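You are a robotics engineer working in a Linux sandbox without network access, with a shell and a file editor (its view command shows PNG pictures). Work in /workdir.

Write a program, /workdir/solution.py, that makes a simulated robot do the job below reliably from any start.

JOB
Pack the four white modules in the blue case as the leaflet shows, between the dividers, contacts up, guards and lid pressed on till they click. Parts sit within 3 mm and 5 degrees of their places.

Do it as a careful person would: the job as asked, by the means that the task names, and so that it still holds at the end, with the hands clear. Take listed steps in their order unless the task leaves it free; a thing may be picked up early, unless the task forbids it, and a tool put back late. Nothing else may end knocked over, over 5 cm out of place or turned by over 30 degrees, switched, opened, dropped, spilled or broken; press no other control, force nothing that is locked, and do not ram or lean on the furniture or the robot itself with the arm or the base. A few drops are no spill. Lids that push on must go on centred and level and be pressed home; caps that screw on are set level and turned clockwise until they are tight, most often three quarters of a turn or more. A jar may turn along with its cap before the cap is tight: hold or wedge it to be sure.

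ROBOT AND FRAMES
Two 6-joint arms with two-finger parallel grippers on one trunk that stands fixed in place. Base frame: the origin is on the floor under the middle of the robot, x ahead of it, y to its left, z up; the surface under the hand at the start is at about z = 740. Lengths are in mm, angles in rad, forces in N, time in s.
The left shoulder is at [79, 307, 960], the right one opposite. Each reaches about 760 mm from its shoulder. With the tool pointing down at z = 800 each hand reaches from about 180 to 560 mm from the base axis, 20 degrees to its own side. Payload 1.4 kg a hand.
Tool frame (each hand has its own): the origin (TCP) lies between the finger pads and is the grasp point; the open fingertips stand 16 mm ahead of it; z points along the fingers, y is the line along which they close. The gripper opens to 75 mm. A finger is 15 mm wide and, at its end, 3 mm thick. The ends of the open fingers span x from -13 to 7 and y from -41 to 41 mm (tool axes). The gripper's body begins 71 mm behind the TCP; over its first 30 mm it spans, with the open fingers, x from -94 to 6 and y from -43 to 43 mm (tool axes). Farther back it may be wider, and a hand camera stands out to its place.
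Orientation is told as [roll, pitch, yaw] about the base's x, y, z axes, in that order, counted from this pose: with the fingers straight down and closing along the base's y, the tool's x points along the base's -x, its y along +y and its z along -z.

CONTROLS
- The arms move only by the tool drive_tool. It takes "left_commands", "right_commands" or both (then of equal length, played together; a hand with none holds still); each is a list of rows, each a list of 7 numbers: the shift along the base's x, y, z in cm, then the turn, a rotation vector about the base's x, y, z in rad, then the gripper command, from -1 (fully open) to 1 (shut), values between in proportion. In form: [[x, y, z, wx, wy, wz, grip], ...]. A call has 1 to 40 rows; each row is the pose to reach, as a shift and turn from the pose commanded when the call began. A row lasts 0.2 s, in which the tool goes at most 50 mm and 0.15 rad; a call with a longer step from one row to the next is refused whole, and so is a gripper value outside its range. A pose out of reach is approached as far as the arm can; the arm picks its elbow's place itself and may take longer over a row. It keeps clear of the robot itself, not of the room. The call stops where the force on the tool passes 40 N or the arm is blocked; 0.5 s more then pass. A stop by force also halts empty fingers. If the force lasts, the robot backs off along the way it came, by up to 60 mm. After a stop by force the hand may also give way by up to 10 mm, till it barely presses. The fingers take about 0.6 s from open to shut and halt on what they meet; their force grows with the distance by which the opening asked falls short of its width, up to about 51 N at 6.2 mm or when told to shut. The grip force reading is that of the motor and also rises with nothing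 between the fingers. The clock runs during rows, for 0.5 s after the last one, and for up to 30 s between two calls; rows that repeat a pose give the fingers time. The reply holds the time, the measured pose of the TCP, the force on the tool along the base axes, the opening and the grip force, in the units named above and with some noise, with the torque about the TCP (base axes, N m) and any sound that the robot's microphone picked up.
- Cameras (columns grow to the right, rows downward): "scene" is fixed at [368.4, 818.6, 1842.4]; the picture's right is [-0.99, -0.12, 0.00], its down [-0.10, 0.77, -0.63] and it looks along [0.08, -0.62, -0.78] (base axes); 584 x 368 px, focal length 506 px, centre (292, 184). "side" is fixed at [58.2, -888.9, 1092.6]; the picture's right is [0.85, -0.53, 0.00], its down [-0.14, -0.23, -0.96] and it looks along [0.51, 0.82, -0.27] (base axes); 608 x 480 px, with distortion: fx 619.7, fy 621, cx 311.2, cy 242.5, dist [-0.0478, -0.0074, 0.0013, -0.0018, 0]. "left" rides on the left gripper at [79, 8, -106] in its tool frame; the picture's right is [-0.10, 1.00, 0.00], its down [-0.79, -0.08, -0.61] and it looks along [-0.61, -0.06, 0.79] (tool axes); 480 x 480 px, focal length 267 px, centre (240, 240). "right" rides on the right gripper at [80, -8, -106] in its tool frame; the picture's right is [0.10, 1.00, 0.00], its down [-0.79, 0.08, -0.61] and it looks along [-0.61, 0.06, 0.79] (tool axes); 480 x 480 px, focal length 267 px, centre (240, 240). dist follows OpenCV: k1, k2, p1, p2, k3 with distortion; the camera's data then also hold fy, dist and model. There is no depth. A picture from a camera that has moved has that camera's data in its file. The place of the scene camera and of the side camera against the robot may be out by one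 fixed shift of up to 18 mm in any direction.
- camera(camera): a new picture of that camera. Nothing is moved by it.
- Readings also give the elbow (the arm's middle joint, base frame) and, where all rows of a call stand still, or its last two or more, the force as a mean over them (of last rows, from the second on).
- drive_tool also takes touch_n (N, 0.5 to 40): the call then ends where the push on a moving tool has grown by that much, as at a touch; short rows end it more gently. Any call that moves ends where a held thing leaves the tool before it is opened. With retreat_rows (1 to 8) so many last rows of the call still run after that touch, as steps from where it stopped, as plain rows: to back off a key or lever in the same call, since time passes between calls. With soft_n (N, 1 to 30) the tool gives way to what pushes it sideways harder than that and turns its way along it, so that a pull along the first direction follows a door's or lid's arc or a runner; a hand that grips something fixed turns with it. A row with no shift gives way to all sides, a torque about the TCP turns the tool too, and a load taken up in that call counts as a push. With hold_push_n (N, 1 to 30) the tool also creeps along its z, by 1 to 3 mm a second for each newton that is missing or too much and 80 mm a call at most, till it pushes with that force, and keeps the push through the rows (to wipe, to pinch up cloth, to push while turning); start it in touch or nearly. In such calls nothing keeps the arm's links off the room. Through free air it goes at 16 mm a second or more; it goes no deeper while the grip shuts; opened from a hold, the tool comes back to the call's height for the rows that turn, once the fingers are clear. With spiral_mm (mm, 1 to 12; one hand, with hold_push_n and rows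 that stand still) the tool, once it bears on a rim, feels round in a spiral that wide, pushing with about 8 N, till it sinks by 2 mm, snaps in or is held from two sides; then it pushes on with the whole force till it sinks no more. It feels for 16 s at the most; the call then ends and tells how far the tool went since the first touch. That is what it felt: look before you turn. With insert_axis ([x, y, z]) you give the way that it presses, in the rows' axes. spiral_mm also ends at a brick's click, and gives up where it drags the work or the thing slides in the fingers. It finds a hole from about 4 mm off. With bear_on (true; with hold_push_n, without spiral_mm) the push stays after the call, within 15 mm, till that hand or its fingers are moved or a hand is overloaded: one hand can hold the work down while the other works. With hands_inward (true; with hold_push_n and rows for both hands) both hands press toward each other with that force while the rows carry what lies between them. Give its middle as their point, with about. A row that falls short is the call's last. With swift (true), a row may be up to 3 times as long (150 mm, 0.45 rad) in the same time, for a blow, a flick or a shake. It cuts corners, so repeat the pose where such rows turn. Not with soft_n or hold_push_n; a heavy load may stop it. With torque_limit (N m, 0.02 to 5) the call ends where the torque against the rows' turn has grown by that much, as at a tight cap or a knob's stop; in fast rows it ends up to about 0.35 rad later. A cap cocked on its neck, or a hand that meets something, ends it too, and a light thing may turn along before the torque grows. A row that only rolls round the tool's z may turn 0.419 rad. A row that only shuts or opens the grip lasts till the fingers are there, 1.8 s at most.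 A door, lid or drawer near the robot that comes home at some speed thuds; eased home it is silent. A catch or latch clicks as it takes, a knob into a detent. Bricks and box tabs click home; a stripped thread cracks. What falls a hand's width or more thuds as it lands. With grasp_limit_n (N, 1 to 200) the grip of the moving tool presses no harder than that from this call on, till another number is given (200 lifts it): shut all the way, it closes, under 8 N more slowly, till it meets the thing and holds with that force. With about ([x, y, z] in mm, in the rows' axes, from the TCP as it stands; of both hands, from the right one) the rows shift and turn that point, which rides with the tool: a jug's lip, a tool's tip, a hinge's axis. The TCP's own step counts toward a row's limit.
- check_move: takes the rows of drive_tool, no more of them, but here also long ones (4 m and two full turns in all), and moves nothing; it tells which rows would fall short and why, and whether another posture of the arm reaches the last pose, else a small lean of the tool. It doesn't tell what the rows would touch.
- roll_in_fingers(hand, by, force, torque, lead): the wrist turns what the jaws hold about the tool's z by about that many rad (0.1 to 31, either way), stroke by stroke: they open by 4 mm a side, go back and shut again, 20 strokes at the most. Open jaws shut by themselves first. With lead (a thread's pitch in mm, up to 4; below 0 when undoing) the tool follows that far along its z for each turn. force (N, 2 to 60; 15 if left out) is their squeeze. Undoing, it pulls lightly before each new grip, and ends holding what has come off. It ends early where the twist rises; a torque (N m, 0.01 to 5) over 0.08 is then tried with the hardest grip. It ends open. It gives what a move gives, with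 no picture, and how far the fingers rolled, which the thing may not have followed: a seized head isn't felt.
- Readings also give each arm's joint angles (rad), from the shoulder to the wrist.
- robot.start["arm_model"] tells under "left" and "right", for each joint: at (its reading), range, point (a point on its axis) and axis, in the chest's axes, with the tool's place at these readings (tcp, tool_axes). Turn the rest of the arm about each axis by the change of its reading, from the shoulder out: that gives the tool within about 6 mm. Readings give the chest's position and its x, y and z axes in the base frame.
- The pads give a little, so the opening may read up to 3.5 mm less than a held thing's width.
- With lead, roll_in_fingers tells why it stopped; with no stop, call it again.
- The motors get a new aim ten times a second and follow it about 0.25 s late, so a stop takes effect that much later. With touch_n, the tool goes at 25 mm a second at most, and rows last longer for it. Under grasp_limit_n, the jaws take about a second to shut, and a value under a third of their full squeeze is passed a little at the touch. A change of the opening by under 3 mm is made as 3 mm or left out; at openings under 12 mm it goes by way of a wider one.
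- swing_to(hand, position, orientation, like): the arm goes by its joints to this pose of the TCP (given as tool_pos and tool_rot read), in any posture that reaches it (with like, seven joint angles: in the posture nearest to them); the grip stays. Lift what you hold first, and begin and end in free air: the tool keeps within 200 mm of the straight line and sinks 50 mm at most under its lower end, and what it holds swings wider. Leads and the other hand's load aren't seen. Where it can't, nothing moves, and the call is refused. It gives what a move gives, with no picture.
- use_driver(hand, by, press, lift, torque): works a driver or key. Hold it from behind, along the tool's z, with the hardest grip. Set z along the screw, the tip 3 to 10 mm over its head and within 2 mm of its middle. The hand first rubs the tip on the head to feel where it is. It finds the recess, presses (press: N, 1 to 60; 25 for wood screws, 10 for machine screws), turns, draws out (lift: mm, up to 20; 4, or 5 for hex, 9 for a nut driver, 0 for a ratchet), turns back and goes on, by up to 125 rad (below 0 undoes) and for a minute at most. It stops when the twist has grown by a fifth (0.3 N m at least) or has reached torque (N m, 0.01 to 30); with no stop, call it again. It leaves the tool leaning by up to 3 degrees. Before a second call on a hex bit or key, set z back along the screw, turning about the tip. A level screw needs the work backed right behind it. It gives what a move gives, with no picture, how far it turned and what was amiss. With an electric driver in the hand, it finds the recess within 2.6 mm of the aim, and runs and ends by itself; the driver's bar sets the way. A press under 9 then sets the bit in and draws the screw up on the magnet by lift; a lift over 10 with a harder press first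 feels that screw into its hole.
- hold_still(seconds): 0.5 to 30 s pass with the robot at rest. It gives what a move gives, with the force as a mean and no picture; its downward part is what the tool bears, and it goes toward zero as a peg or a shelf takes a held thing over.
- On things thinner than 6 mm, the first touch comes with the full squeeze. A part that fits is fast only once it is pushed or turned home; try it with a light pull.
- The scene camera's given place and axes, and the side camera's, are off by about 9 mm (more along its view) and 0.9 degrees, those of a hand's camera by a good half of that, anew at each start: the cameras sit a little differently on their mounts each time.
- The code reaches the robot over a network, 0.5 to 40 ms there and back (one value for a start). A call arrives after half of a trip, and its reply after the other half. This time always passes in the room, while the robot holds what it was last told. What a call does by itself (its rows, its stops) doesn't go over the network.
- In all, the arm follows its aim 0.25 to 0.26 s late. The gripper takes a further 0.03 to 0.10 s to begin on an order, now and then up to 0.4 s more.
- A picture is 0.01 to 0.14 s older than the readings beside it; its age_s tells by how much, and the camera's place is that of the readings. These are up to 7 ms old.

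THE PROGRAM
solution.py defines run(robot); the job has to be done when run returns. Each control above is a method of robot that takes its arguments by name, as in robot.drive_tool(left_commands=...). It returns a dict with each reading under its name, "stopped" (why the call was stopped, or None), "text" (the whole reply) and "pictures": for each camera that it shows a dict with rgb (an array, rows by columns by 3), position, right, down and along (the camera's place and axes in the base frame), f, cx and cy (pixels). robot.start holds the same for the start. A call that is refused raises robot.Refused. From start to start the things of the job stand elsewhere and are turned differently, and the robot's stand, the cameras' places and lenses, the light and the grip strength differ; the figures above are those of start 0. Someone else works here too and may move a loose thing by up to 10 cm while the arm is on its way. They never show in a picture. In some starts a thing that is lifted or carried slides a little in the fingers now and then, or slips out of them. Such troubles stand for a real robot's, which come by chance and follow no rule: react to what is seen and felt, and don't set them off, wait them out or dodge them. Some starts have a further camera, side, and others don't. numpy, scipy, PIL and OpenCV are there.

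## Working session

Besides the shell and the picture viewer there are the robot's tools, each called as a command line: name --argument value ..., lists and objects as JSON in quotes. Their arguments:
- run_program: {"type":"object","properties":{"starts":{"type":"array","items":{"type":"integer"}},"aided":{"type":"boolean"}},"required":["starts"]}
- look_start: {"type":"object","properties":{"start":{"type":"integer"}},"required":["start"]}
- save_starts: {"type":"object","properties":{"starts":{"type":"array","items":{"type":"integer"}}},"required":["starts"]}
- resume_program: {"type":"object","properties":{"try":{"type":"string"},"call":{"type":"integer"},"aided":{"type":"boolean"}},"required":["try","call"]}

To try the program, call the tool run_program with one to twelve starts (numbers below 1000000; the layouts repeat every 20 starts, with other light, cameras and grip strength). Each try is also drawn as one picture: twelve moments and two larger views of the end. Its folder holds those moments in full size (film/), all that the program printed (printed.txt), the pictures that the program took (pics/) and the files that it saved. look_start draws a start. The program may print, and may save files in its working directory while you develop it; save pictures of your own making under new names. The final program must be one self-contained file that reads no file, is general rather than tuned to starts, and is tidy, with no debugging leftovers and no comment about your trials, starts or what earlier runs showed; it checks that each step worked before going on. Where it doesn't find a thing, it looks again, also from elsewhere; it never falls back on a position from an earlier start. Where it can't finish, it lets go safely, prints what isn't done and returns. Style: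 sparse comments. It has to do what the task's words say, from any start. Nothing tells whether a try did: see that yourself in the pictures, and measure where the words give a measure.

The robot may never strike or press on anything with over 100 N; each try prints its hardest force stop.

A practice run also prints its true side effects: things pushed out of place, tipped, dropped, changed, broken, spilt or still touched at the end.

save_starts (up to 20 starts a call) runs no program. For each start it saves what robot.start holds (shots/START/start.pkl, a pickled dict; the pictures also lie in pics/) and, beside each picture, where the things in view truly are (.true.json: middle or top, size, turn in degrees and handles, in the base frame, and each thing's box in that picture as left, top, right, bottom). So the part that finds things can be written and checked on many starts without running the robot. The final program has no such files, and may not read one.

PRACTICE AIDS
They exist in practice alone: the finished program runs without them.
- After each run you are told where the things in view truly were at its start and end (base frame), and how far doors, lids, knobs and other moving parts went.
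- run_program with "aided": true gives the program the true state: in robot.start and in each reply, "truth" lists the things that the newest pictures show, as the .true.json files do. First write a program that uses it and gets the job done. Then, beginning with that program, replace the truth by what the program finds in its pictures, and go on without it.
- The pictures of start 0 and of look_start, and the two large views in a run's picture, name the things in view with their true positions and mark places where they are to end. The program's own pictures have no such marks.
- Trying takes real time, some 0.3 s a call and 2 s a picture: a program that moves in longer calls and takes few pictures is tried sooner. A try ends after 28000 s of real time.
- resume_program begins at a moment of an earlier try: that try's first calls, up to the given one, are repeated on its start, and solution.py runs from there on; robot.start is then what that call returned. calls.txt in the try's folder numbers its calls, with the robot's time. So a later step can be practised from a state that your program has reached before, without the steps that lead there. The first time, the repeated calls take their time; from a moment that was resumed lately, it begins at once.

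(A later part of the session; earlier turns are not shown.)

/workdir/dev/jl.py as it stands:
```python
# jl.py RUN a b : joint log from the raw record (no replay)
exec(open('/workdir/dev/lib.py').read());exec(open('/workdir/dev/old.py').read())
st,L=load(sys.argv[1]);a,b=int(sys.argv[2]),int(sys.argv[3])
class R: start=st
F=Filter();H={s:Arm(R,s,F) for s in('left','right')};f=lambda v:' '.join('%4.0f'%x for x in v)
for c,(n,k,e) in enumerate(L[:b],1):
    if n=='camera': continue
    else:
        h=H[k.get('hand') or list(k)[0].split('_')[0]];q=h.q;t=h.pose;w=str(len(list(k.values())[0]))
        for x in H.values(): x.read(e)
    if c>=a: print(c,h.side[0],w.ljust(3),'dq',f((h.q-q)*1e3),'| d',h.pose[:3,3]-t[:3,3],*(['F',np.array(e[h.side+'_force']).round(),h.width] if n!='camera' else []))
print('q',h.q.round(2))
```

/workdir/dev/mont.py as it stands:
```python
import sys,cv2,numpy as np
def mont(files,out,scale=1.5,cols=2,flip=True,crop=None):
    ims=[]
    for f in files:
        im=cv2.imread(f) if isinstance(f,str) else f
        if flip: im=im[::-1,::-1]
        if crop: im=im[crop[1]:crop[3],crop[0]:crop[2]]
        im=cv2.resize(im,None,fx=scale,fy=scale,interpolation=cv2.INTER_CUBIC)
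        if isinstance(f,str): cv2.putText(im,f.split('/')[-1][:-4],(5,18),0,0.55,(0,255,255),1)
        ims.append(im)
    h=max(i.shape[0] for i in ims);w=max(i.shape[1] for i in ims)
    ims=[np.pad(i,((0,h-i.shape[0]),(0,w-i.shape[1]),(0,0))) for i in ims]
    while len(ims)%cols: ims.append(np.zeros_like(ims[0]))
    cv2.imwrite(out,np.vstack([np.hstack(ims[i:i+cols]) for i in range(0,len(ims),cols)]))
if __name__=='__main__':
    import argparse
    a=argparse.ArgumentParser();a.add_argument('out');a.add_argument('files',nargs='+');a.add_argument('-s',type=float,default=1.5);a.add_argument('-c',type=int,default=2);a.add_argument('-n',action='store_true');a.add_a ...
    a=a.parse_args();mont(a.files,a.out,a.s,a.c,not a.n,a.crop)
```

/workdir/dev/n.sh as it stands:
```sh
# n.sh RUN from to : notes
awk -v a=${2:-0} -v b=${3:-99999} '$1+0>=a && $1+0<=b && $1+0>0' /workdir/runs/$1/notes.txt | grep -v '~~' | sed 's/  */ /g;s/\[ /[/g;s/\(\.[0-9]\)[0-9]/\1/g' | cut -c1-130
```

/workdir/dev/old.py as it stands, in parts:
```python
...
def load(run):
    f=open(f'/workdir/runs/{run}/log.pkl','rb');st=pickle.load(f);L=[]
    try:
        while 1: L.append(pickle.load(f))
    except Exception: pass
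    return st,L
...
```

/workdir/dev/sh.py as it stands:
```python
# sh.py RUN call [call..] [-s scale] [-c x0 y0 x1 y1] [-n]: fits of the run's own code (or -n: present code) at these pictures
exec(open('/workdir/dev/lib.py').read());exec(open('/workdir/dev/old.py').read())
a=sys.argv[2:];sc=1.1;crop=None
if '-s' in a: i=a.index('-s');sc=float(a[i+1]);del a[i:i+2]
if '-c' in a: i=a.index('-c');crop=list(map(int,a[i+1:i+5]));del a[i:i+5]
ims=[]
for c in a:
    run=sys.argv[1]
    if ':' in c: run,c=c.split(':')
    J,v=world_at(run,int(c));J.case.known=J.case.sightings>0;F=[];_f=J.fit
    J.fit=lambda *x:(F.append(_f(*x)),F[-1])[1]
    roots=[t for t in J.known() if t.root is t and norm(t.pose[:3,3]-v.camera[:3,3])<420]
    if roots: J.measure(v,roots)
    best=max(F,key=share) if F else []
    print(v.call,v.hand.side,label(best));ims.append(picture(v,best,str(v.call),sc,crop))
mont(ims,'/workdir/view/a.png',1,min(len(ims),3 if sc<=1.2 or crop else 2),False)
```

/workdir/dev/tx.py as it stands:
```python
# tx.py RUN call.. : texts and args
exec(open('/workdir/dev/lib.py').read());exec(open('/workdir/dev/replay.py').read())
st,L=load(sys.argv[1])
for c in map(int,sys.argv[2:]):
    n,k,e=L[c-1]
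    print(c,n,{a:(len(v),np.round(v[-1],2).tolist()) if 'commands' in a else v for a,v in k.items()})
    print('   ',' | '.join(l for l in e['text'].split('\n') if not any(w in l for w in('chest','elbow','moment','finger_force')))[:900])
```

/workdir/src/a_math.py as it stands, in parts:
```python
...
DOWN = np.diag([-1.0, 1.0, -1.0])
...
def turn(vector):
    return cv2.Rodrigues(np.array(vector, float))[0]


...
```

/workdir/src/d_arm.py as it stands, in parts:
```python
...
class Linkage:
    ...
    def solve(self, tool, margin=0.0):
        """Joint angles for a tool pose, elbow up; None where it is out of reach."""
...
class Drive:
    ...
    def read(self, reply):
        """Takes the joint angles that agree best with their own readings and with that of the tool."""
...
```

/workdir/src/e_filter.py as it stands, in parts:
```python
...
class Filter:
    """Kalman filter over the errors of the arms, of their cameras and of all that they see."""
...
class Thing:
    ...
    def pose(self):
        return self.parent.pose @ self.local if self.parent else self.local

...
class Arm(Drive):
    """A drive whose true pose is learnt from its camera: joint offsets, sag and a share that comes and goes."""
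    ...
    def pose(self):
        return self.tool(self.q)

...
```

```bash
cd /workdir; sed -i 's#dev/replay.py#dev/old.py#' dev/tx.py; bash dev/n.sh 019_start57 250 1100 | grep -v -E "near|  miss" | cut -c1-110 | head -150
```

```text
250 down [-0.7 1.0 2.1 -2.0 7.4 3.4]
251 push 5 [-0.4 0.8 2.7 -3.1 6.3 3.4] [1.4 0.0 10.5]
252 push 10 [-0.5 0.8 2.5 -2.8 6.6 3.4] [-1.4 2.2 12.9]
253 push 15 [-0.6 0.9 2.3 -2.4 7.1 3.4] [-0.8 1.0 18.4]
255 pushed 0 [-0.7 0.7 4.3 -3.4 7.0 4.9]
260 seated True [-0.2 0.5 1.5 -0.3 -4.7 0.3]
260 PACK module right [311. -254.4 740.0] [0. 0. 0.]
273 pick error [-1.2 0.5 -2. -0. -0.0 0. ]
278 watch [-0. -0.1 2.1 1. 0.7 -1.4]
281 hover [3.7 1.9 59.5 0.3 0.8 7.9]
306 aligned [0.5 -0.4 46.6 -11.5 7.1 3.1]
310 in True [-0.2 0.3 37.1 -4.0 25.7 2.7]
313 down [1.4 -0.1 -0.4 -3.1 5.4 -1.8]
314 push 5 [0.9 0.4 -1.8 -1.3 6.5 -1.8] [0.1 0.3 7.8]
316 pushed 0 [0.0 -0.2 -0.5 -0.0 5.9 -3.3]
321 seated True [-0.0 0.0 -0.2 -0.2 4.8 -0.5]
321 PACK module right [374.3 -473.9 740.0] [0. 0. 0.]
331 pick error [0.1 -0.3 0.4 -0. 0.0 0. ]
338 hover [2.9 3.2 54.6 14.6 2.0 6.0]
360 aligned [1.0 -0.2 47.7 -0.3 -14.1 2.5]
363 in True [0.4 1.6 36.8 13.2 3.1 4.0]
366 down [1.2 0.7 -0.9 5.0 -6.0 2.8]
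367 push 5 [1.8 1.6 -2.2 7.8 -7.1 3.8 ] [-1.9 -1.3 7.9]
369 pushed 0 [2.1 1.6 -1.7 10.5 -15.0 -4.6]
374 seated True [0.0 0.3 -0.3 -8.0 1.5 -0.5]
374 PACK module right [369.9 -368.0 739.8] [0. 0. 0.]
389 pick error [-0. 0.9 0.0 -0.0 0. 0. ]
396 hover [4.2 4.2 62.8 1.0 -9.6 10.6]
416 aligned [2.5 0.8 47.5 -3.9 -16.4 -2.8 ]
420 in False [2.4 1.2 45.7 0.7 -19.4 -9.4]
447 aligned [2.5 0.3 46.3 6.4 -19.0 -4.4 ]
450 in False [2.5 1.0 45.0 6.0 -11.7 -3.2]
475 aligned [2.8 0.3 48.3 1.9 -19.9 2. ]
479 in False [3.8 1.7 45.5 11.2 -26.1 -0.0]
489 aligned [1.2 -0.5 47.4 -4.8 -13.0 -3.5]
493 in False [0.9 0.3 45.3 -1.4 -8.1 -2.4]
493 MISHAP the module does not go in
496 hover [-0.0 1.2 63.9 4.8 -6.1 -2.0]
504 aligned [0.6 0.7 46.1 2.9 -8.2 -2.0]
509 in True [-1.0 1.1 36.9 19.4 0.9 -2.5]
514 down [0.1 0.2 0.1 7.3 -5.4 -2.3]
515 push 5 [0.0 0.3 -0.0 7.8 -4.9 -2.3] [-0.2 -1.4 6.6]
517 pushed 0 [-0.5 0.8 -1.1 12.8 -7.5 -5.4]
522 seated True [-0.5 0.2 0.3 -7.9 -7.5 -0.8]
522 PACK module right [429.8 -584. 740.1] [0. 0. 0.]
531 pick error [0.2 0.8 3.5 -0.0 0. 0.0]
538 hover [2.0 3.9 58.6 17.5 -20.7 -4.7]
546 aligned [0.7 -0.9 47.3 -6.4 -8.4 0.6]
550 in True [-0.3 1.5 39.2 7.6 1.5 0.7]
553 down [-0.4 1.0 0.6 4.1 -1.2 0.7]
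554 push 5 [-0.5 1.1 -0.4 4.2 -1.2 0.7] [1.4 2.2 8.9]
556 pushed 0 [-0.8 1.8 -1.6 7.0 -7.7 4.8]
561 seated True [-0.6 0.2 -0.2 -7.7 -6.1 0.1]
561 PACK guard left [300.3 350.9 740.0] [0. 0. 0.]
569 pick error [-0.6 -0.2 -0.6 0. 0. 0. ]
575 watch [0.1 -0.1 2.3 0.4 0.7 0.1]
578 hover [0.5 -0.7 30.9 -5.1 14.6 -6.5]
586 aligned [0.9 0.6 14.3 5.9 5.2 -3.5]
591 in True [-2.1 -0.3 7.0 -7.2 31.0 -6.9]
596 down [-2.6 -0.4 1.4 0.0 20.2 -3.7]
597 push 5 [-2.6 -0.4 1.5 0.1 20.1 -3.7] [-1.2 0.6 8.4]
598 push 10 [-2.6 -0.5 1.5 0.0 20.3 -3.7] [0.3 -0.3 12.3]
599 push 15 [-2.6 -1.0 0.7 -2.7 20.7 -4.2] [-0.7 0.8 17.3]
600 push 20 [-2.6 -1.1 0.5 -3.2 21.0 -4.2] [-1.2 1.0 23.2]
601 push 25 [-3.1 -1.7 -1.0 -6.5 24.0 -4.2] [-0.3 0.7 28.0]
602 push 30 [-5.4 -3.5 -5.4 -15.4 35.0 -4.2 ] [0.0 0.7 31.2]
604 pushed 0 [-2.1 -0.3 -0.5 -6.4 25.6 -4.6]
609 seated True [-2.3 -0.8 1.9 3.0 1.1 -3.5]
609 PACK guard left [333.1 170.2 740.0] [0. 0. 0.]
616 pick error [0. 0.4 0.2 -0. 0. -0. ]
622 hover [0.7 1.0 32.1 -4.5 10.2 -1.4]
632 aligned [0.3 0.2 12.2 8.4 -3.6 0.8]
637 in True [-0.8 -0.6 6.2 -0.0 12.7 0.6]
641 down [-0.8 -0.5 2.3 -0.1 12.3 0.9]
642 push 5 [-0.6 -0.3 2.9 -1.1 13.3 0.9] [-0.7 1.6 7.9]
643 push 10 [-1.0 -0.6 2.2 -2.6 14.9 1. ] [0.0 -0.2 13.4]
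644 TEXT heard: snap
644 push 15 [-0.7 -0.6 0.6 -3.8 14.5 0.9] [-0.7 -0.3 17.2]
646 pushed 1 [-0.4 -0.6 1.2 -4.4 24.7 3.5]
651 seated True [0.1 0.0 1.2 -5.5 13.0 1.3]
651 PACK guard left [421.8 371.1 740. ] [0. 0. 0.]
659 pick error [0.4 0.0 0.4 -0. 0. -0. ]
665 watch None
668 hover [-0.5 2.5 32.1 -3.1 24.3 4.7]
678 aligned [0.7 0.9 14.5 3.4 -4.6 -2.6]
683 in True [-1.0 0.1 4.9 -3.9 7.0 -1.5]
687 TEXT heard: snap
687 down [-0.5 0.0 0.4 -3.5 4.0 -1.5]
688 push 5 [-0.5 0.1 0.6 -3.3 3.8 -1.5] [-0.9 -0.6 8.8]
690 pushed 1 [-1.0 0.3 1.9 -0.2 8.4 0.6]
695 seated True [-0.3 0.1 1.2 -2.5 2.8 -1.2]
695 PACK guard left [367.1 252.1 739.4] [0. -0.1 0. ]
703 pick error [-0.2 -0.6 -0.2 -0. 0. 0. ]
708 watch [0.4 -0.8 2.7 0.4 1.1 -0.9]
711 hover [1.6 -1.5 32.3 -9.6 5.6 3.3]
726 aligned [-0.2 0.4 12.1 15.1 5.1 -4.2]
731 in True [-0.9 -0.6 6.0 4.6 20.4 -8.2]
736 down [-0.9 -1.2 0.6 4.8 9.2 -7.2]
737 push 5 [-0.5 -0.9 1.3 5.6 8.1 -7.2] [-2.9 2.7 9.1]
738 push 10 [-0.8 -1.1 1.1 4.9 9.0 -7.2] [0.9 -1.4 12.0]
739 TEXT heard: snap
739 push 15 [-1.3 -1.8 -0.7 2.2 10.7 -7.4] [1.6 -0.3 17.5]
741 pushed 1 [-0.7 -0.4 1.2 0.7 5.9 -3.1]
746 seated True [-0.1 -0.1 1.0 -5.0 8.3 -0.2]
746 RAKE [[603.1 -418.5 1.4] [543.8 -421.6 1.4] [484.5 -424.8 1.4]] [-0.3 -0.3 -1.5]
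749 miss 749 r li51/334 
751 MISHAP the lid is not where it was
755 RAKE [[581.9 -515.6 1.3] [523.2 -490.5 1.3] [464.6 -465.3 1.3]] [-0.4 -0.4 -1.5]
766 PACK lid right [480.5 -472.6 739.9] [0. 0. 0.]
775 pick error [0.6 -0.3 -0.2 -0. 0.0 0. ]
779 watch [0.5 -0.6 2.6 0.3 1.2 -0.3]
782 hover [6.1 4.7 46.5 14.3 -2.7 7.0]
794 aligned [1.0 -1.0 35.9 -13.0 5.7 3.6]
797 in True [-1.2 1.1 27.8 0.8 19.3 4.8]
823 aligned [0.3 4.2 17.8 8.7 -0.9 1.8]
826 in False [0.1 4.5 17.5 11.2 -2.1 0.4]
852 aligned [1.0 4.4 17.7 6.9 -7.2 3.1]
855 in False [0.4 4.6 17.4 8.6 -7.6 2.2]
882 aligned [0.3 3.9 17.3 7.0 -8.2 1.9]
885 in False [0. 4.1 17.1 9.4 -7.9 1.6]
912 aligned [0.1 3.6 17.1 8.4 -9.2 1.0]
916 in False [-0.1 4.3 17.0 9.3 -10.6 0.9]
916 MISHAP the lid does not go in
919 hover [1.2 0.7 48.7 6.5 -1.6 5.3]
926 aligned [0.6 -0.1 36.2 -1.4 -5.7 2.4]
931 in True [-0.8 0.7 27.1 10.0 5.3 1.6]
958 aligned [-1.2 4. 17.2 8.0 -4.7 1.3]
961 in False [-1.2 4.4 17.6 9.9 -5.1 1.1]
988 aligned [-0.6 4.0 17.7 8.5 -6.5 1.4]
992 in False [-1.1 4.2 17.3 9.8 -7.2 1.9 ]
1019 aligned [-1.0 3.8 17.2 9.1 -7.3 1.3]
1023 in False [-1.0 4.0 17.4 9.9 -7.3 1.9]
1050 aligned [-1.0 4.3 17.6 11.2 -5.3 1.8]
1054 in False [-0.8 4.7 17.4 11.3 -6.4 1.7 ]
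1054 MISHAP the lid does not go in
1057 hover [-0.2 0.5 50.8 -1.2 1.1 6.9]
1071 aligned [0.7 -0.1 34.6 -0.0 -5.6 0.5]
1076 in True [-0.4 1.1 28.2 9.2 3.0 1.7]
```

```bash
cd /workdir; ls runs/019_start57; cat runs/019_start57/printed.txt | tail -30; bash dev/n.sh 019_start57 215 260 | cut -c1-110; python3 dev/sh.py 019_start57 590 591 603 604 608 609 -s 1.6 -c 100 20 400 300
```

```text
calls.txt
film
film.png
log.pkl
notes.txt
pics
printed.txt
solution.py
states.pkl
~~~~~^^^^^^^^^^^^^^^^^^^^^^^^^^^^^^^^^^^^^^^^^^^^^^^^^^^^
  File "solution.py", line 1440, in seat
    raise Mishap(f'the {thing.shape.name} does not go in')
<run_path>.Mishap: the lid does not go in

220 hover [2.5 4.2 66.7 8.3 -2.1 -3.3]
224 near [1.1 -0.8 50.2 -6.1 -1.9 1.7]
229 aligned [0.3 -0.3 46.3 -2.6 4.9 2.3]
232 in True [-0.6 1.8 37.0 14.5 24.7 -4.3]
238 near [-0.0 -0.0 27.0 -11.7 3.4 4.9]
240 aligned [0.7 -0.7 25.3 -15.6 -0.4 4.8]
245 in True [-0.9 1.3 17.3 -4.2 9.3 5.0]
250 down [-0.7 1.0 2.1 -2.0 7.4 3.4]
251 push 5 [-0.4 0.8 2.7 -3.1 6.3 3.4] [1.4 0.0 10.5]
252 push 10 [-0.5 0.8 2.5 -2.8 6.6 3.4] [-1.4 2.2 12.9]
253 push 15 [-0.6 0.9 2.3 -2.4 7.1 3.4] [-0.8 1.0 18.4]
255 pushed 0 [-0.7 0.7 4.3 -3.4 7.0 4.9]
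260 seated True [-0.2 0.5 1.5 -0.3 -4.7 0.3]
260 PACK module right [311. -254.4 740.0] [0. 0. 0.]
590 left ca90/120 cr1/1 lo46/48 lo39/40 mo33/34 mo43/44 mo32/32 mo7/7 gu49/49
591 right ca278/306 cr8/9 lo2/2 lo20/68 mo16/17 mo49/51 mo46/46 gu24/28
603 left ca72/125 cr1/2 lo59/62 lo34/37 mo29/39 mo41/41 mo23/23 mo4/5 gu44/45
604 right ca254/309 cr8/9 lo2/2 lo23/60 mo8/8 mo51/55 mo45/45 gu14/15
608 left ca153/170 cr5/12 lo55/60 lo25/27 mo34/37 mo43/43 mo77/77 mo5/5 gu53/56 ra5/6
609 right ca323/350 cr7/7 lo2/2 lo22/48 mo24/24 mo17/17 mo54/54 mo46/46 gu59/69
```

View /workdir/view/a.png

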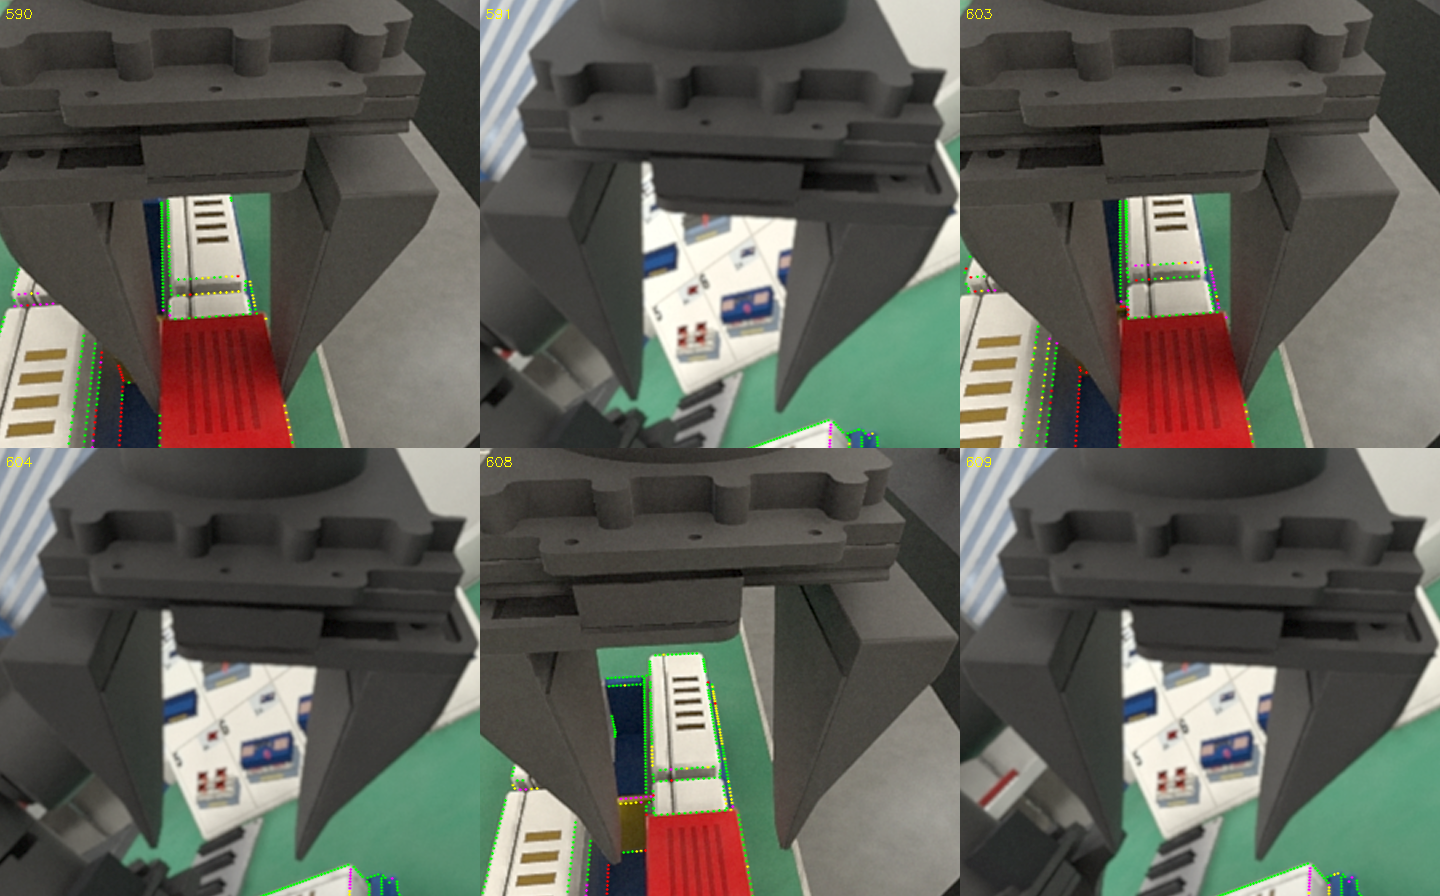

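```bash
cd /workdir; cat > dev/st.py <<'E'
import sys,glob,re,numpy as np
kind=sys.argv[2]
for d in sorted(sum((glob.glob(f'/workdir/runs/{p}_*') for p in sys.argv[1].split(',')),[])):
    cur=None;out=[]
    for l in open(d+'/notes.txt'):
        w=l.split()
        if len(w)<2: continue
        v=[float(x) for x in re.findall(r'-?\d+\.\d*',l)]
        if w[1]=='PACK': cur=w[2];side=w[3] if w[3] in('left','right') else w[4];S={'n':0,'c0':int(w[0])}
        if cur!=kind: continue
        if w[1]=='aligned': S['al']=v
        if w[1]=='in': S['in']=v;S['n']+=1
        if w[1]=='push': S['F']=w[2]
        if w[1]=='pushed': S['ck']=w[2];S['p']=v
        if w[1]=='seated' and 'p' in S: out.append('%s n%d F%s ck%s in%4.1f,%4.1f end%4.1f,%4.1f,%4.1f (%d)'%(side[0],S['n'],S['F'],S['ck'],*S['in'][:2],*v[:3],int(w[0])-S['c0']))
    print(d[-7:],' | '.join(out))
E
python3 dev/st.py 018,019 guard | cut -c1-230
```

```text
start20 
start25 l n1 F20 ck1 in-1.3, 0.3 end-0.8,-0.1, 1.9 (56) | l n1 F15 ck1 in-2.4,-0.6 end-0.6, 0.2, 1.2 (40) | l n1 F15 ck1 in-0.7, 0.2 end-0.2, 0.2, 1.4 (46)
start31 l n1 F15 ck1 in 0.4,-0.7 end 0.6, 0.0, 1.2 (59) | l n1 F10 ck1 in-1.0,-0.5 end-0.1,-0.2, 1.5 (43)
start34 l n1 F15 ck1 in-0.5,-0.6 end 0.1,-0.3, 1.2 (45) | l n1 F20 ck1 in-1.1,-0.4 end-0.7,-0.1, 1.1 (69) | l n1 F20 ck1 in-0.8,-1.4 end-0.7,-0.7, 0.7 (41) | l n1 F15 ck1 in-0.6,-1.2 end-0.3,-0.2, 1.4 (51)
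start40 l n1 F15 ck1 in-0.6,-0.7 end-0.3, 0.0, 1.1 (46) | l n2 F30 ck0 in-2.5, 0.1 end-3.0, 0.5, 1.0 (81) | l n1 F15 ck1 in-2.3,-0.6 end-1.5, 0.0, 0.5 (49) | l n3 F15 ck1 in 1.3, 1.4 end 0.6, 0.4, 0.9 (97)
start43 
start45 l n1 F15 ck1 in-1.1,-0.1 end-0.8, 0.1, 1.5 (46) | l n1 F15 ck1 in-1.8,-1.0 end-0.9, 0.0, 1.0 (43) | l n1 F10 ck1 in-0.9,-0.1 end-0.3, 0.4, 1.6 (42) | l n1 F15 ck1 in-0.4,-0.3 end-0.2,-0.0, 1.1 (43)
start46 
start47 l n1 F15 ck1 in-0.7,-0.9 end-0.3,-0.7, 1.4 (47) | l n1 F5 ck1 in-0.5,-2.0 end-0.3,-0.7, 1.2 (38) | l n1 F20 ck1 in-0.8,-0.5 end-0.5,-0.2, 1.5 (48) | l n1 F20 ck1 in-0.1,-0.6 end 0.4,-0.0, 1.6 (56)
start49 r n1 F15 ck1 in-0.5, 0.9 end 0.1, 0.2, 0.8 (37) | l n1 F15 ck1 in-1.1, 0.1 end-1.3,-0.1, 1.3 (46) | l n1 F20 ck1 in-1.1,-1.1 end-0.8, 0.2, 0.8 (44) | l n1 F20 ck1 in-0.8,-0.6 end-0.1,-0.7, 1.1 (45)
start51 r n1 F20 ck1 in-1.9, 1.0 end-0.7, 0.4, 1.6 (46) | l n3 F15 ck1 in-0.7, 0.2 end-0.7, 0.1, 1.9 (86) | l n1 F20 ck1 in-1.3,-1.1 end-1.0,-0.6, 1.1 (57) | l n1 F15 ck1 in-0.9,-0.3 end-0.7,-0.4, 1.3 (44)
start52 
start53 l n1 F15 ck1 in-1.0,-1.0 end-0.8,-0.4, 1.7 (47) | l n1 F20 ck1 in-0.5,-0.8 end-0.4,-0.1, 1.8 (44) | l n1 F20 ck1 in 0.4,-0.0 end-0.2,-0.2, 1.5 (49) | l n1 F10 ck1 in-0.8, 0.2 end-0.5, 0.1, 1.4 (45)
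start55 
start57 l n1 F30 ck0 in-2.1,-0.4 end-2.4,-0.8, 1.9 (48) | l n1 F15 ck1 in-0.8,-0.6 end 0.1, 0.1, 1.2 (42) | l n1 F5 ck1 in-1.1, 0.1 end-0.3, 0.1, 1.3 (44) | l n1 F15 ck1 in-0.9,-0.6 end-0.1,-0.2, 1.1 (51)
start58 
```

```bash
cd /workdir; python3 dev/jl.py 019_start57 397 450 | cut -c1-110; bash dev/n.sh 019_start57 396 450 | cut -c1-100
```

```text
397 r 5   dq  -17   17   36  -59   -2    2 | d [  3.7  -2.4 -14.4] F [ 1. -1. -0.] 31.7
398 r 3   dq    0   -1   -0   -0   -0    0 | d [0. 0. 0.] F [-1.  0. -1.] 31.7
399 r 3   dq   -1    0   -0   -0   -0   -0 | d [ 0.3 -0.3 -0. ] F [-1. -1. -2.] 31.7
402 r 3   dq   -0    0    0    0    0    0 | d [ 0.1 -0.1  0. ] F [-1.  0. -1.] 31.7
403 r 3   dq    0   -0   -0    0   -0    0 | d [0. 0. 0.] F [-0.  1. -1.] 31.7
404 r 3   dq   -0    0    0   -0   -0   -0 | d [0. 0. 0.] F [ 1.  1. -1.] 31.7
405 r 3   dq   -0   -0    0    0    0   -0 | d [0. 0. 0.] F [-0.  0. -1.] 31.7
406 r 3   dq   -0    0    0    0    0   -0 | d [ 0. -0.  0.] F [-2.  0. -1.] 31.7
407 r 3   dq    0   -0    0   -2   -0    0 | d [ 0.2  0.2 -0.1] F [ 0.  1. -1.] 31.7
408 r 3   dq    0    0   -0   -0    0   -0 | d [ 0.  0. -0.] F [ 1.  1. -1.] 31.7
409 r 3   dq   -0    1    2   -5   -5   -0 | d [-0.2  0.9 -0.7] F [-1. -1. -1.] 31.7
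410 r 3   dq    0   -1   -0    4    3   -0 | d [-0.2 -0.3  0. ] F [ 2.  1. -1.] 31.7
411 r 3   dq   -0    0    0    3    0   -0 | d [-0.5 -0.5  0.1] F [-1.  1. -0.] 31.7
412 r 3   dq   -0    0    0   -2   -0    0 | d [-0.1 -0.1 -0.1] F [ 0.  1. -1.] 31.7
413 r 3   dq   -0   -0   -0   -0   -0   -0 | d [ 0. -0. -0.] F [ 1.  1. -2.] 31.7
414 r 3   dq   -0   -0    0    0    0   -0 | d [ 0.1 -0.1  0. ] F [-2. -1. -3.] 31.7
415 r 3   dq   -1    0   -0   -0   -0   -0 | d [ 0.3 -0.3  0. ] F [-0.  0. -2.] 31.7
416 r 3   dq    0   -0   -0   -1   -0    0 | d [ 0.2  0.2 -0. ] F [ 1.  2. -1.] 31.7
417 r 3   dq   -2    7    1   -2   -8    0 | d [-0.4 -0.1 -2.3] F [-0. -1.  2.] 31.7
418 r 3   dq    0    1   -0    2   -0    0 | d [-0.1 -0.1 -0.3] F [-2. -2.  3.] 31.7
421 r 4   dq    3   -3  -16   19    1   -4 | d [0.7 0.6 4.3] F [ 1.  0. -4.] 31.7
422 r 3   dq   -2    0    2   -2   -1    0 | d [-0.1 -0.1 -0.1] F [ 1.  0. -1.] 31.7
423 r 3   dq   -1    1   -0    0    0   -0 | d [-0.  -0.  -0.1] F [ 1.  0. -1.] 31.7
424 r 3   dq   -0    0   -0   -0    0    0 | d [-0. -0. -0.] F [ 0.  1. -0.] 31.7
425 r 3   dq    0   -0    0    0   -0    0 | d [0. 0. 0.] F [ 0.  1. -2.] 31.7
426 r 3   dq   -0   -1    0    0    0   -0 | d [-0.  -0.   0.1] F [-0.  1. -1.] 31.7
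427 r 3   dq    0   -0   -0   -0   -0   -0 | d [-0.  0.  0.] F [ 0.  2. -2.] 31.7
428 r 3   dq   -1    1   -0   -0    0    0 | d [-0.  -0.  -0.1] F [-0. -0. -1.] 31.7
431 r 3   dq   -1    0    0   -2   -0   -5 | d [ 0.8 -0.  -0.1] F [-1.  0. -2.] 31.7
432 r 3   dq   -0    0   -0   -3    0    0 | d [ 0.6  0.5 -0.2] F [ 0.  0. -0.] 31.7
433 r 3   dq    1   -0    0   -2    0   -0 | d [ 0.2  0.2 -0.1] F [ 1.  0. -1.] 31.7
434 r 3   dq    0   -0   -0    2   -0   -0 | d [ 0.  0. -0.] F [ 1.  1. -2.] 31.7
435 r 3   dq   -1    0    0    3   -0    0 | d [-0.5 -0.5  0.1] F [-1. -0. -2.] 31.7
436 r 3   dq    0   -0   -0    6   -0   -0 | d [-1.  -1.   0.1] F [-0. -0. -1.] 31.7
437 r 3   dq   -0    0    0   -2    0   -0 | d [ 0. -0. -0.] F [-1. -1. -0.] 31.7
438 r 3   dq    2    1    0   -2   -4   -0 | d [-0.1  0.8 -0.3] F [ 0. -0. -0.] 31.7
439 r 3   dq   -0   -0    0   -5    0    0 | d [ 0.8  0.8 -0.1] F [ 0. -0. -1.] 31.7
440 r 3   dq   -1    6    0    0   -3    0 | d [-0.9 -0.1 -2.2] F [-1. -1. -0.] 31.7
441 r 3   dq   -0   -0    0    0    3   -0 | d [ 0. -0. -0.] F [ 1.  1. -2.] 31.7
442 r 3   dq    2    0    0    2    0   -0 | d [-0.1 -0.1 -0. ] F [ 1.  0. -1.] 31.7
443 r 3   dq   -2   -0    0    1    2    0 | d [-0.1 -0.4  0. ] F [-1.  0. -2.] 31.7
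444 r 3   dq    2    0    2   -5    2   -0 | d [ 0.4 -0.  -0.4] F [ 0.  2. -1.] 31.7
445 r 3   dq   -2   -0   -0    2   -0   -0 | d [0. 0. 0.] F [ 3.  2. -0.] 31.7
446 r 3   dq   -2    0    0    0   -2   -0 | d [ 0.3 -0.4 -0. ] F [ 0.  0. -0.] 31.7
447 r 3   dq    1   -0    0    0    0   -2 | d [ 0.1 -0.  -0. ] F [-0.  0. -2.] 31.7
448 r 3   dq    0    2    1   -2   -2   -0 | d [-0.3 -0.4 -0.7] F [-2. -1.  2.] 31.7
q [ 0.8  0.5  1.7  0.9  1.5 -0.8]
396 hover [4.2 4.2 62.8 1.0 -9.6 10.6]
401 near [2.3 0.4 48.3 -7.0 -12.7 -0.7]
416 aligned [2.5 0.8 47.5 -3.9 -16.4 -2.8 ]
420 in False [2.4 1.2 45.7 0.7 -19.4 -9.4]
430 near [2.7 0.6 49.4 1.6 -18.0 -8.0]
447 aligned [2.5 0.3 46.3 6.4 -19.0 -4.4 ]
450 in False [2.5 1.0 45.0 6.0 -11.7 -3.2]
```

```bash
cd /workdir; cat > dev/cmd.py <<'E'
# cmd.py RUN a b : commanded joint offsets (command - measured before) per row, mrad
exec(open('/workdir/dev/lib.py').read());exec(open('/workdir/dev/old.py').read())
st,L=load(sys.argv[1]);a,b=int(sys.argv[2]),int(sys.argv[3])
class R: start=st
F=Filter();H={s:Arm(R,s,F) for s in('left','right')};f=lambda v:' '.join('%4.0f'%x for x in v)
C={}
for c,(n,k,e) in enumerate(L[:b],1):
    if n=='camera': continue
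    side=k.get('hand') or list(k)[0].split('_')[0];h=H[side];q=h.q
    if n=='swing_to': C[side]=pose(k['position'],Rotation.from_euler('xyz',k['orientation']).as_matrix()@DOWN);rows=[C[side]]
    else:
        o=C[side];rows=[pose(o[:3,3]+10*np.array(r[:3]),turn(r[3:6])@o[:3,:3]) for r in k[side+'_commands']];C[side]=rows[-1]
    for x in H.values(): x.read(e)
    if c>=a: print(c,side[0],' | '.join(f((h.linkage.solve(r,-.3)-q)*1e3) for r in rows[-2:]),'=> dq',f((h.q-q)*1e3))
E
python3 dev/cmd.py 019_start57 397 447
```

```text
397 r  -20   29   46  -67    6    1 |  -20   29   46  -67    6    1 => dq  -17   17   36  -59   -2    2
398 r   -2   -6    2   -3   20    1 |   -2   -6    2   -3   -3    1 => dq    0   -1   -0   -0   -0    0
399 r   -2   -5    2   -3   20    1 |   -2   -5    2   -3   -3    1 => dq   -1    0   -0   -0   -0   -0
402 r   -2   -6    2   -3   21    1 |   -2   -6    2   -3   -2    1 => dq   -0    0    0    0    0    0
403 r   -2   -6    1   -3   21    1 |   -2   -6    1   -3   -2    1 => dq    0   -0   -0    0   -0    0
404 r   -2   -6    1   -3   21    1 |   -2   -6    1   -3   -2    1 => dq   -0    0    0   -0   -0   -0
405 r   -2   -6    1   -3   21    1 |   -2   -6    1   -3   -2    1 => dq   -0   -0    0    0    0   -0
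406 r   -2   -6    1   -3   21    1 |   -2   -6    1   -3   -2    1 => dq   -0    0    0    0    0   -0
407 r   -2   -6    1   -3   20    1 |   -2   -6    1   -3   -2    1 => dq    0   -0    0   -2   -0    0
408 r   -2   -6    1   -2   20    1 |   -2   -6    1   -2   -2    1 => dq    0    0   -0   -0    0   -0
409 r   -2   10    2   -3   -8    1 |   -2   11    2   -3   -8    1 => dq   -0    1    2   -5   -5   -0
410 r   -2   -6    2   24   27    1 |   -2   -6    2    1    2    1 => dq    0   -1   -0    4    3   -0
411 r   -3   -5    2   22   27    1 |   -3   -5    2   -1    2    1 => dq   -0    0    0    3    0   -0
412 r   -2   -5    2   -4   27    1 |   -2   -5    2   -4    2    1 => dq   -0    0    0   -2   -0    0
413 r   -2   -5    1   -2   27    1 |   -2   -5    1   -2    2    1 => dq   -0   -0   -0   -0   -0   -0
414 r   -2   -5    2   -2   27    1 |   -2   -5    2   -2    2    1 => dq   -0   -0    0    0    0   -0
415 r   -2   -5    1   -2   26    1 |   -2   -5    1   -2    2    1 => dq   -1    0   -0   -0   -0   -0
416 r   -1   -5    2   -2   24    1 |   -1   -5    2   -2   -0    1 => dq    0   -0   -0   -1   -0    0
417 r   -2   18    2   -3   -8    1 |   -2   28    2   -3   -8    1 => dq   -2    7    1   -2   -8    0
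418 r   -0   25    1   -2   -1    1 |   -0   28    1   -2   -1    1 => dq    0    1   -0    2   -0    0
421 r    8  -34  -21   18   13  -15 |    8  -34  -21   18   13  -15 => dq    3   -3  -16   19    1   -4
422 r   -2   -6    2   -3   24    1 |   -2   -6    2   -3    0    1 => dq   -2    0    2   -2   -1    0
423 r   -0   -6   -0   -1   24    1 |   -0   -6   -0   -1    0    1 => dq   -1    1   -0    0    0   -0
424 r    1   -7    0   -1   24    1 |    1   -7    0   -1    0    1 => dq   -0    0   -0   -0    0    0
425 r    1   -7    0   -1   24    1 |    1   -7    0   -1    0    1 => dq    0   -0    0    0   -0    0
426 r    1   -7    0   -1   24    1 |    1   -7    0   -1    0    1 => dq   -0   -1    0    0    0   -0
427 r    1   -6   -0   -1   24    1 |    1   -6   -0   -1    0    1 => dq    0   -0   -0   -0   -0   -0
428 r    1   -6   -0   -1   24    1 |    1   -6   -0   -1    0    1 => dq   -1    1   -0   -0    0    0
431 r   -2   -6    2   -3   23  -24 |   -2   -6    2   -3   -1   -7 => dq   -1    0    0   -2   -0   -5
432 r   -1   -6    1   -2   20   -2 |   -1   -6    1   -2   -3   -2 => dq   -0    0   -0   -3    0    0
433 r   -1   -6    1   23   19   -2 |   -1   -6    1    1   -3   -2 => dq    1   -0    0   -2    0   -0
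434 r   -2   -6    1   25   19   -2 |   -2   -6    1    2   -3   -2 => dq    0   -0   -0    2   -0   -0
435 r   -2   -6    1   26   19   -2 |   -2   -6    1    2   -3   -2 => dq   -1    0    0    3   -0    0
436 r   -1   -6    1   22   19   -2 |   -1   -6    1   -1   -3   -2 => dq    0   -0   -0    6   -0   -0
437 r   -1   -6    1  -12   19   -2 |   -1   -6    1   -7   -3   -2 => dq   -0    0    0   -2    0   -0
438 r   -2   11    2   -3   -8    1 |   -2   14    2   -3   -8    1 => dq    2    1    0   -2   -4   -0
439 r   -4   16    1   -1   -4    1 |   -4   18    1   -1   -4    1 => dq   -0   -0    0   -5    0    0
440 r   -4   20    1    4   -5    1 |   -4   22    1    4   -5    1 => dq   -1    6    0    0   -3    0
441 r   -2   -6    2   21   29    1 |   -2   -6    2   -0    4    1 => dq   -0   -0    0    0    3   -0
442 r   -2   -5    2   23   29    1 |   -2   -5    2   -0    4    1 => dq    2    0    0    2    0   -0
443 r   -4   -6    1   22   29    1 |   -4   -6    1   -0    4    1 => dq   -2   -0    0    1    2    0
444 r   -2   -5    1   -2   27    1 |   -2   -5    1   -2    2    1 => dq    2    0    2   -5    2   -0
445 r   -4   -6   -0   23   25    1 |   -4   -6   -0    0    1    1 => dq   -2   -0   -0    2   -0   -0
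446 r   -2   -5   -0   23   25    1 |   -2   -5   -0    0    1    1 => dq   -2    0    0    0   -2   -0
447 r   -0   -5   -0   23   21  -24 |   -0   -5   -0    0   -2   -5 => dq    1   -0    0    0    0   -2
```

```bash
cd /workdir; for k in long cross module lid; do echo $k; python3 dev/st.py 018,019 $k | sed 's/ ck0//g; s/ in[^e]*end/ /g' | cut -c1-200 | grep -v -E "^start.. $"; done
```

```text
long
start25 l n1 F5 -0.1, 0.9, 0.8 (49) | l n1 F5  0.1,-0.1, 1.2 (47)
start31 r n1 F5 -0.1,-1.5, 0.6 (53) | r n1 F5  0.0, 1.1, 0.2 (59)
start34 l n2 F5 -0.3,-0.1, 1.0 (81) | l n2 F5  0.1,-0.0, 0.8 (71)
start40 l n1 F5  0.0, 0.3, 0.5 (56) | l n2 F5  0.1, 0.7,-0.0 (72)
start45 l n1 F5  0.0, 1.3, 0.9 (62) | l n1 F5  0.1, 0.2, 0.8 (43)
start47 l n1 F5  0.0, 0.8, 0.9 (58) | l n1 F5  0.0, 1.1, 0.9 (56)
start49 l n1 F15  0.3,-0.4, 1.2 (54) | l n1 F5 -0.1, 0.3, 1.0 (41)
start51 r n1 F5  0.0, 0.2, 0.7 (46) | r n3 F5 -0.3, 0.1, 0.8 (82)
start53 l n1 F5 -0.1,-0.3, 0.4 (49) | l n1 F5 -0.1, 1.0, 0.1 (54)
start57 l n1 F15 -0.1,-0.1, 1.8 (51) | l n1 F5  0.0, 0.0, 1.9 (58)
start58 l n1 F5 -0.1, 1.0, 1.1 (44)
cross
start25 l n2 F5 -0.5, 0.4, 0.8 (58)
start31 r n2 F15 -0.2, 0.8, 0.3 (64)
start34 l n2 F15  0.3, 0.3, 0.9 (51)
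start40 l n2 F5 -0.2, 0.8, 0.5 (45)
start45 l n2 F15  0.0,-0.6, 0.6 (67)
start47 l n2 F15  0.5, 0.2, 0.6 (70)
start49 l n2 F10  0.4, 0.4, 0.8 (64)
start51 r n2 F15  0.1, 0.5, 0.6 (83)
start53 l n2 F15 -0.0, 0.3, 0.8 (64)
start57 l n2 F15 -0.2, 0.5, 1.5 (60)
module
start25 r n1 F5 -0.7, 0.2,-0.4 (47) | r n1 F5  0.2, 0.2, 0.0 (42) | r n1 F5 -0.5, 0.2, 0.4 (36) | r n1 F5 -0.2, 0.2, 0.1 (41)
start31 r n1 F5 -0.2, 0.2,-0.6 (44) | r n1 F5 -1.0, 0.3,-0.2 (44) | r n1 F15  0.2,-0.2, 0.1 (58) | r n1 F5  0.0,-0.0, 0.4 (62)
start34 r n1 F5 -0.7, 0.3, 0.1 (46) | r n1 F5  0.0, 0.1,-0.1 (38) | r n1 F5 -0.7,-0.1, 0.3 (45) | r n1 F5 -0.5, 0.3, 0.0 (35)
start40 r n1 F5 -0.6, 0.2, 0.1 (47) | r n1 F5 -0.8, 0.2,-0.2 (48) | r n1 F5 -1.9, 0.4, 0.0 (48) | r n1 F5 -0.2,-0.2, 0.1 (47)
start45 r n1 F5 -0.6, 0.2,-0.4 (55) | r n1 F5  0.1,-0.1, 0.3 (39) | r n1 F5 -1.0, 0.3, 0.1 (38) | r n1 F5 -0.4,-0.0, 0.3 (37)
start47 r n1 F5  0.8,-0.2,-0.2 (60) | r n1 F5  0.6,-0.2, 0.3 (50) | r n1 F5 -0.6, 0.2, 0.5 (44) | r n1 F5 -0.9, 0.0,-0.5 (36)
start49 r n1 F5 -0.9, 0.2,-0.5 (40) | r n1 F5 -0.6, 0.2,-0.1 (42) | r n1 F5 -0.0, 0.1,-0.4 (45) | r n1 F5 -0.3, 0.0,-0.3 (52)
start51 r n1 F5 -0.4, 0.1,-0.2 (52) | r n1 F5 -0.4, 0.2,-0.4 (40) | r n1 F5 -1.4, 0.0, 0.0 (47) | r n1 F5 -0.6, 0.1,-0.2 (43)
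start53 r n1 F5  0.1, 0.1,-0.4 (50) | r n1 F5 -0.8, 0.2, 0.1 (44) | r n1 F5 -0.7, 0.3, 0.2 (38) | r n1 F5 -0.8, 0.2,-0.2 (43)
start57 r n1 F5 -0.0, 0.0,-0.2 (61) | r n1 F5  0.0, 0.3,-0.3 (53) | r n5 F5 -0.5, 0.3, 0.4 (148) | r n1 F5 -0.7, 0.2,-0.3 (39)
lid
start34 r n5 F20 ck1  0.2,-0.1, 0.7 (107)
start40 r n2 F20 ck1  0.2,-0.0, 0.8 (63)
start45 r n2 F20 ck1 -0.0, 0.1, 0.7 (79)
start47 r n2 F20 ck1  0.1, 0.0, 1.2 (84)
start49 r n2 F20 ck1  0.3, 0.2, 1.2 (70)
start51 r n2 F20 ck1  0.1, 0.3, 1.0 (77)
start53 r n2 F20 ck1  0.4, 0.3, 1.2 (73)
```

```bash
cd /workdir; bash dev/n.sh 019_start58 90 170 | cut -c1-120; python3 dev/jl.py 019_start58 128 149 | cut -c1-110; python3 dev/tx.py 019_start58 148
```

```text
96 pick error [-0.3 1.2 3.1 -0.0 0. -0. ]
107 watch [0.1 -0.5 2.5 0.5 0.9 -0.8]
110 hover [0.8 1.2 57.4 8.1 12.3 -5.2]
113 near [-1.5 -1.5 46.7 -5.3 12.7 -0.6]
117 aligned [-0.2 -0.5 43.4 0.8 4.9 -0.6]
121 in True [0.7 0.1 32.3 9.7 -9.9 -1.7]
123 down [0.1 -0.4 0.6 3.9 -2.6 -1.7]
124 push 5 [0.4 -0.1 0.3 4.6 -3.4 -1.7] [0.1 -0.1 8.3]
126 pushed 0 [0.0 2.2 0.7 40.5 23.7 4.7]
131 seated True [-0.0 0.9 1.0 23.0 -2.3 3.2]
131 PACK long divider left [643.6 165.1 748.6] [-0. -0.4 3.1]
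136 miss 136 l gu14/25 
141 pick error [0.5 1.6 -0.1 -0.0 -0. 0. ]
148 STOPPED stopped in row 4 (left hand): the held thing left the tool; the commanded pose is now the measured one
148 MISHAP the left arm did not get to its aim
148 DROPPED long divider [708.5 152.5 849.3]
128 l 2   dq   -0    1  -16    7   -0   -0 | d [ 1.7 -2.1  3. ] F [-1.  1.  1.] 19.4
129 l 6   dq   -0  -14 -101  128    0   -2 | d [-0.5  0.7 31.9] F [ 1. -0. -2.] 19.4
132 l 40  dq -726  116 -318 -148   36 2279 | d [260.3 199.6  31.6] F [-3.  1.  0.] 27.4
133 l 6   dq  -24   78  -79   10    2   98 | d [ 13.2  12.7 -18.3] F [-2.  0.  0.] 27.4
135 l 6   dq   -2  -21  124  -62   -0   -2 | d [ -9.8   2.4 -24. ] F [-5.  0. -1.] 27.4
137 l 7   dq    0   24   49  -91    0    2 | d [  6.   -0.9 -22.5] F [ 1. -1.  2.] 27.4
138 l 3   dq    1    2   -2    2    5   -2 | d [-0.   0.9 -1.2] F [-1.  1.  0.] 27.4
139 l 3   dq    1   -3    9   -4   -0   -0 | d [-1.2  0.2 -1.3] F [0. 1. 1.] 27.4
140 l 3   dq    0   -0    2   -2   -0   -0 | d [-0.   0.  -0.3] F [1. 0. 1.] 27.4
141 l 3   dq   -0    0    5    0   -0    0 | d [-1.3  0.2 -1.7] F [-1.  0.  0.] 27.4
142 l 3   dq    0   -0    1   -0   -0    0 | d [-0.2  0.  -0.2] F [ 1. -0.  0.] 27.4
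143 l 2   dq    1   -2    4   -3    0    2 | d [-0.1 -0.2 -0.1] F [ 3. -1.  1.] 4.9
144 l 2   dq    0    0    0    0    0    0 | d [0. 0. 0.] F [ 2. -0.  1.] 4.9
145 l 4   dq   -1    0   -5    5   -0   -0 | d [ 0.4 -0.1  1.1] F [ 6. -1. -6.] 4.9
146 l 4   dq   -1   10  -22   11    0    2 | d [ 1.6 -0.2  1.2] F [-2.  0. -9.] 4.9
147 l 4   dq   -0    4  -11    4   -0    0 | d [ 1.3 -0.2  1.1] F [ -2.   0. -13.] 4.9
148 l 4   dq    1 -105  -61  -82  -14   14 | d [42.8 -8.  91. ] F [2. 1. 1.] 0.0
149 l 6   dq   -0  -19  -39   38    0   -0 | d [ 0.3 -0.  21.4] F [ 6. -1. -2.] 0.0
q [0.1 1.1 0.5 1.  1.6 1.6]
148 drive_tool {'left_commands': (4, [1.76, -0.31, 3.29, -0.03, -0.1, 0.01, 1.0])}
    time_s: 261.1 | left_tool_pos: [680.8, 168.5, 889.6] | left_tool_rot: [-0.516, 0.014, 1.51] | left_force: [2.5, 1.1, 0.7] | left_gripper_width: 0.0 | left_joint angles: [0.148, 1.141, 0.0, 0.559, 0.925, 1.602, 1.653] | right_tool_pos: [289.7, -196.4, 938.4] | right_tool_rot: [-0.136, -0.853, 1.257] | right_force: [0.6, 0.1, 0.3] | right_gripper_width: 18.6 | right_joint angles: [0.113, -0.51, 0.0, 2.517, 0.548, 0.899, -0.871] | left joints allow a turn about the tool's z of: [0.175, -0.349] | stopped in row 4 (left hand): the held thing left the tool; the commanded pose is now the measured one
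```

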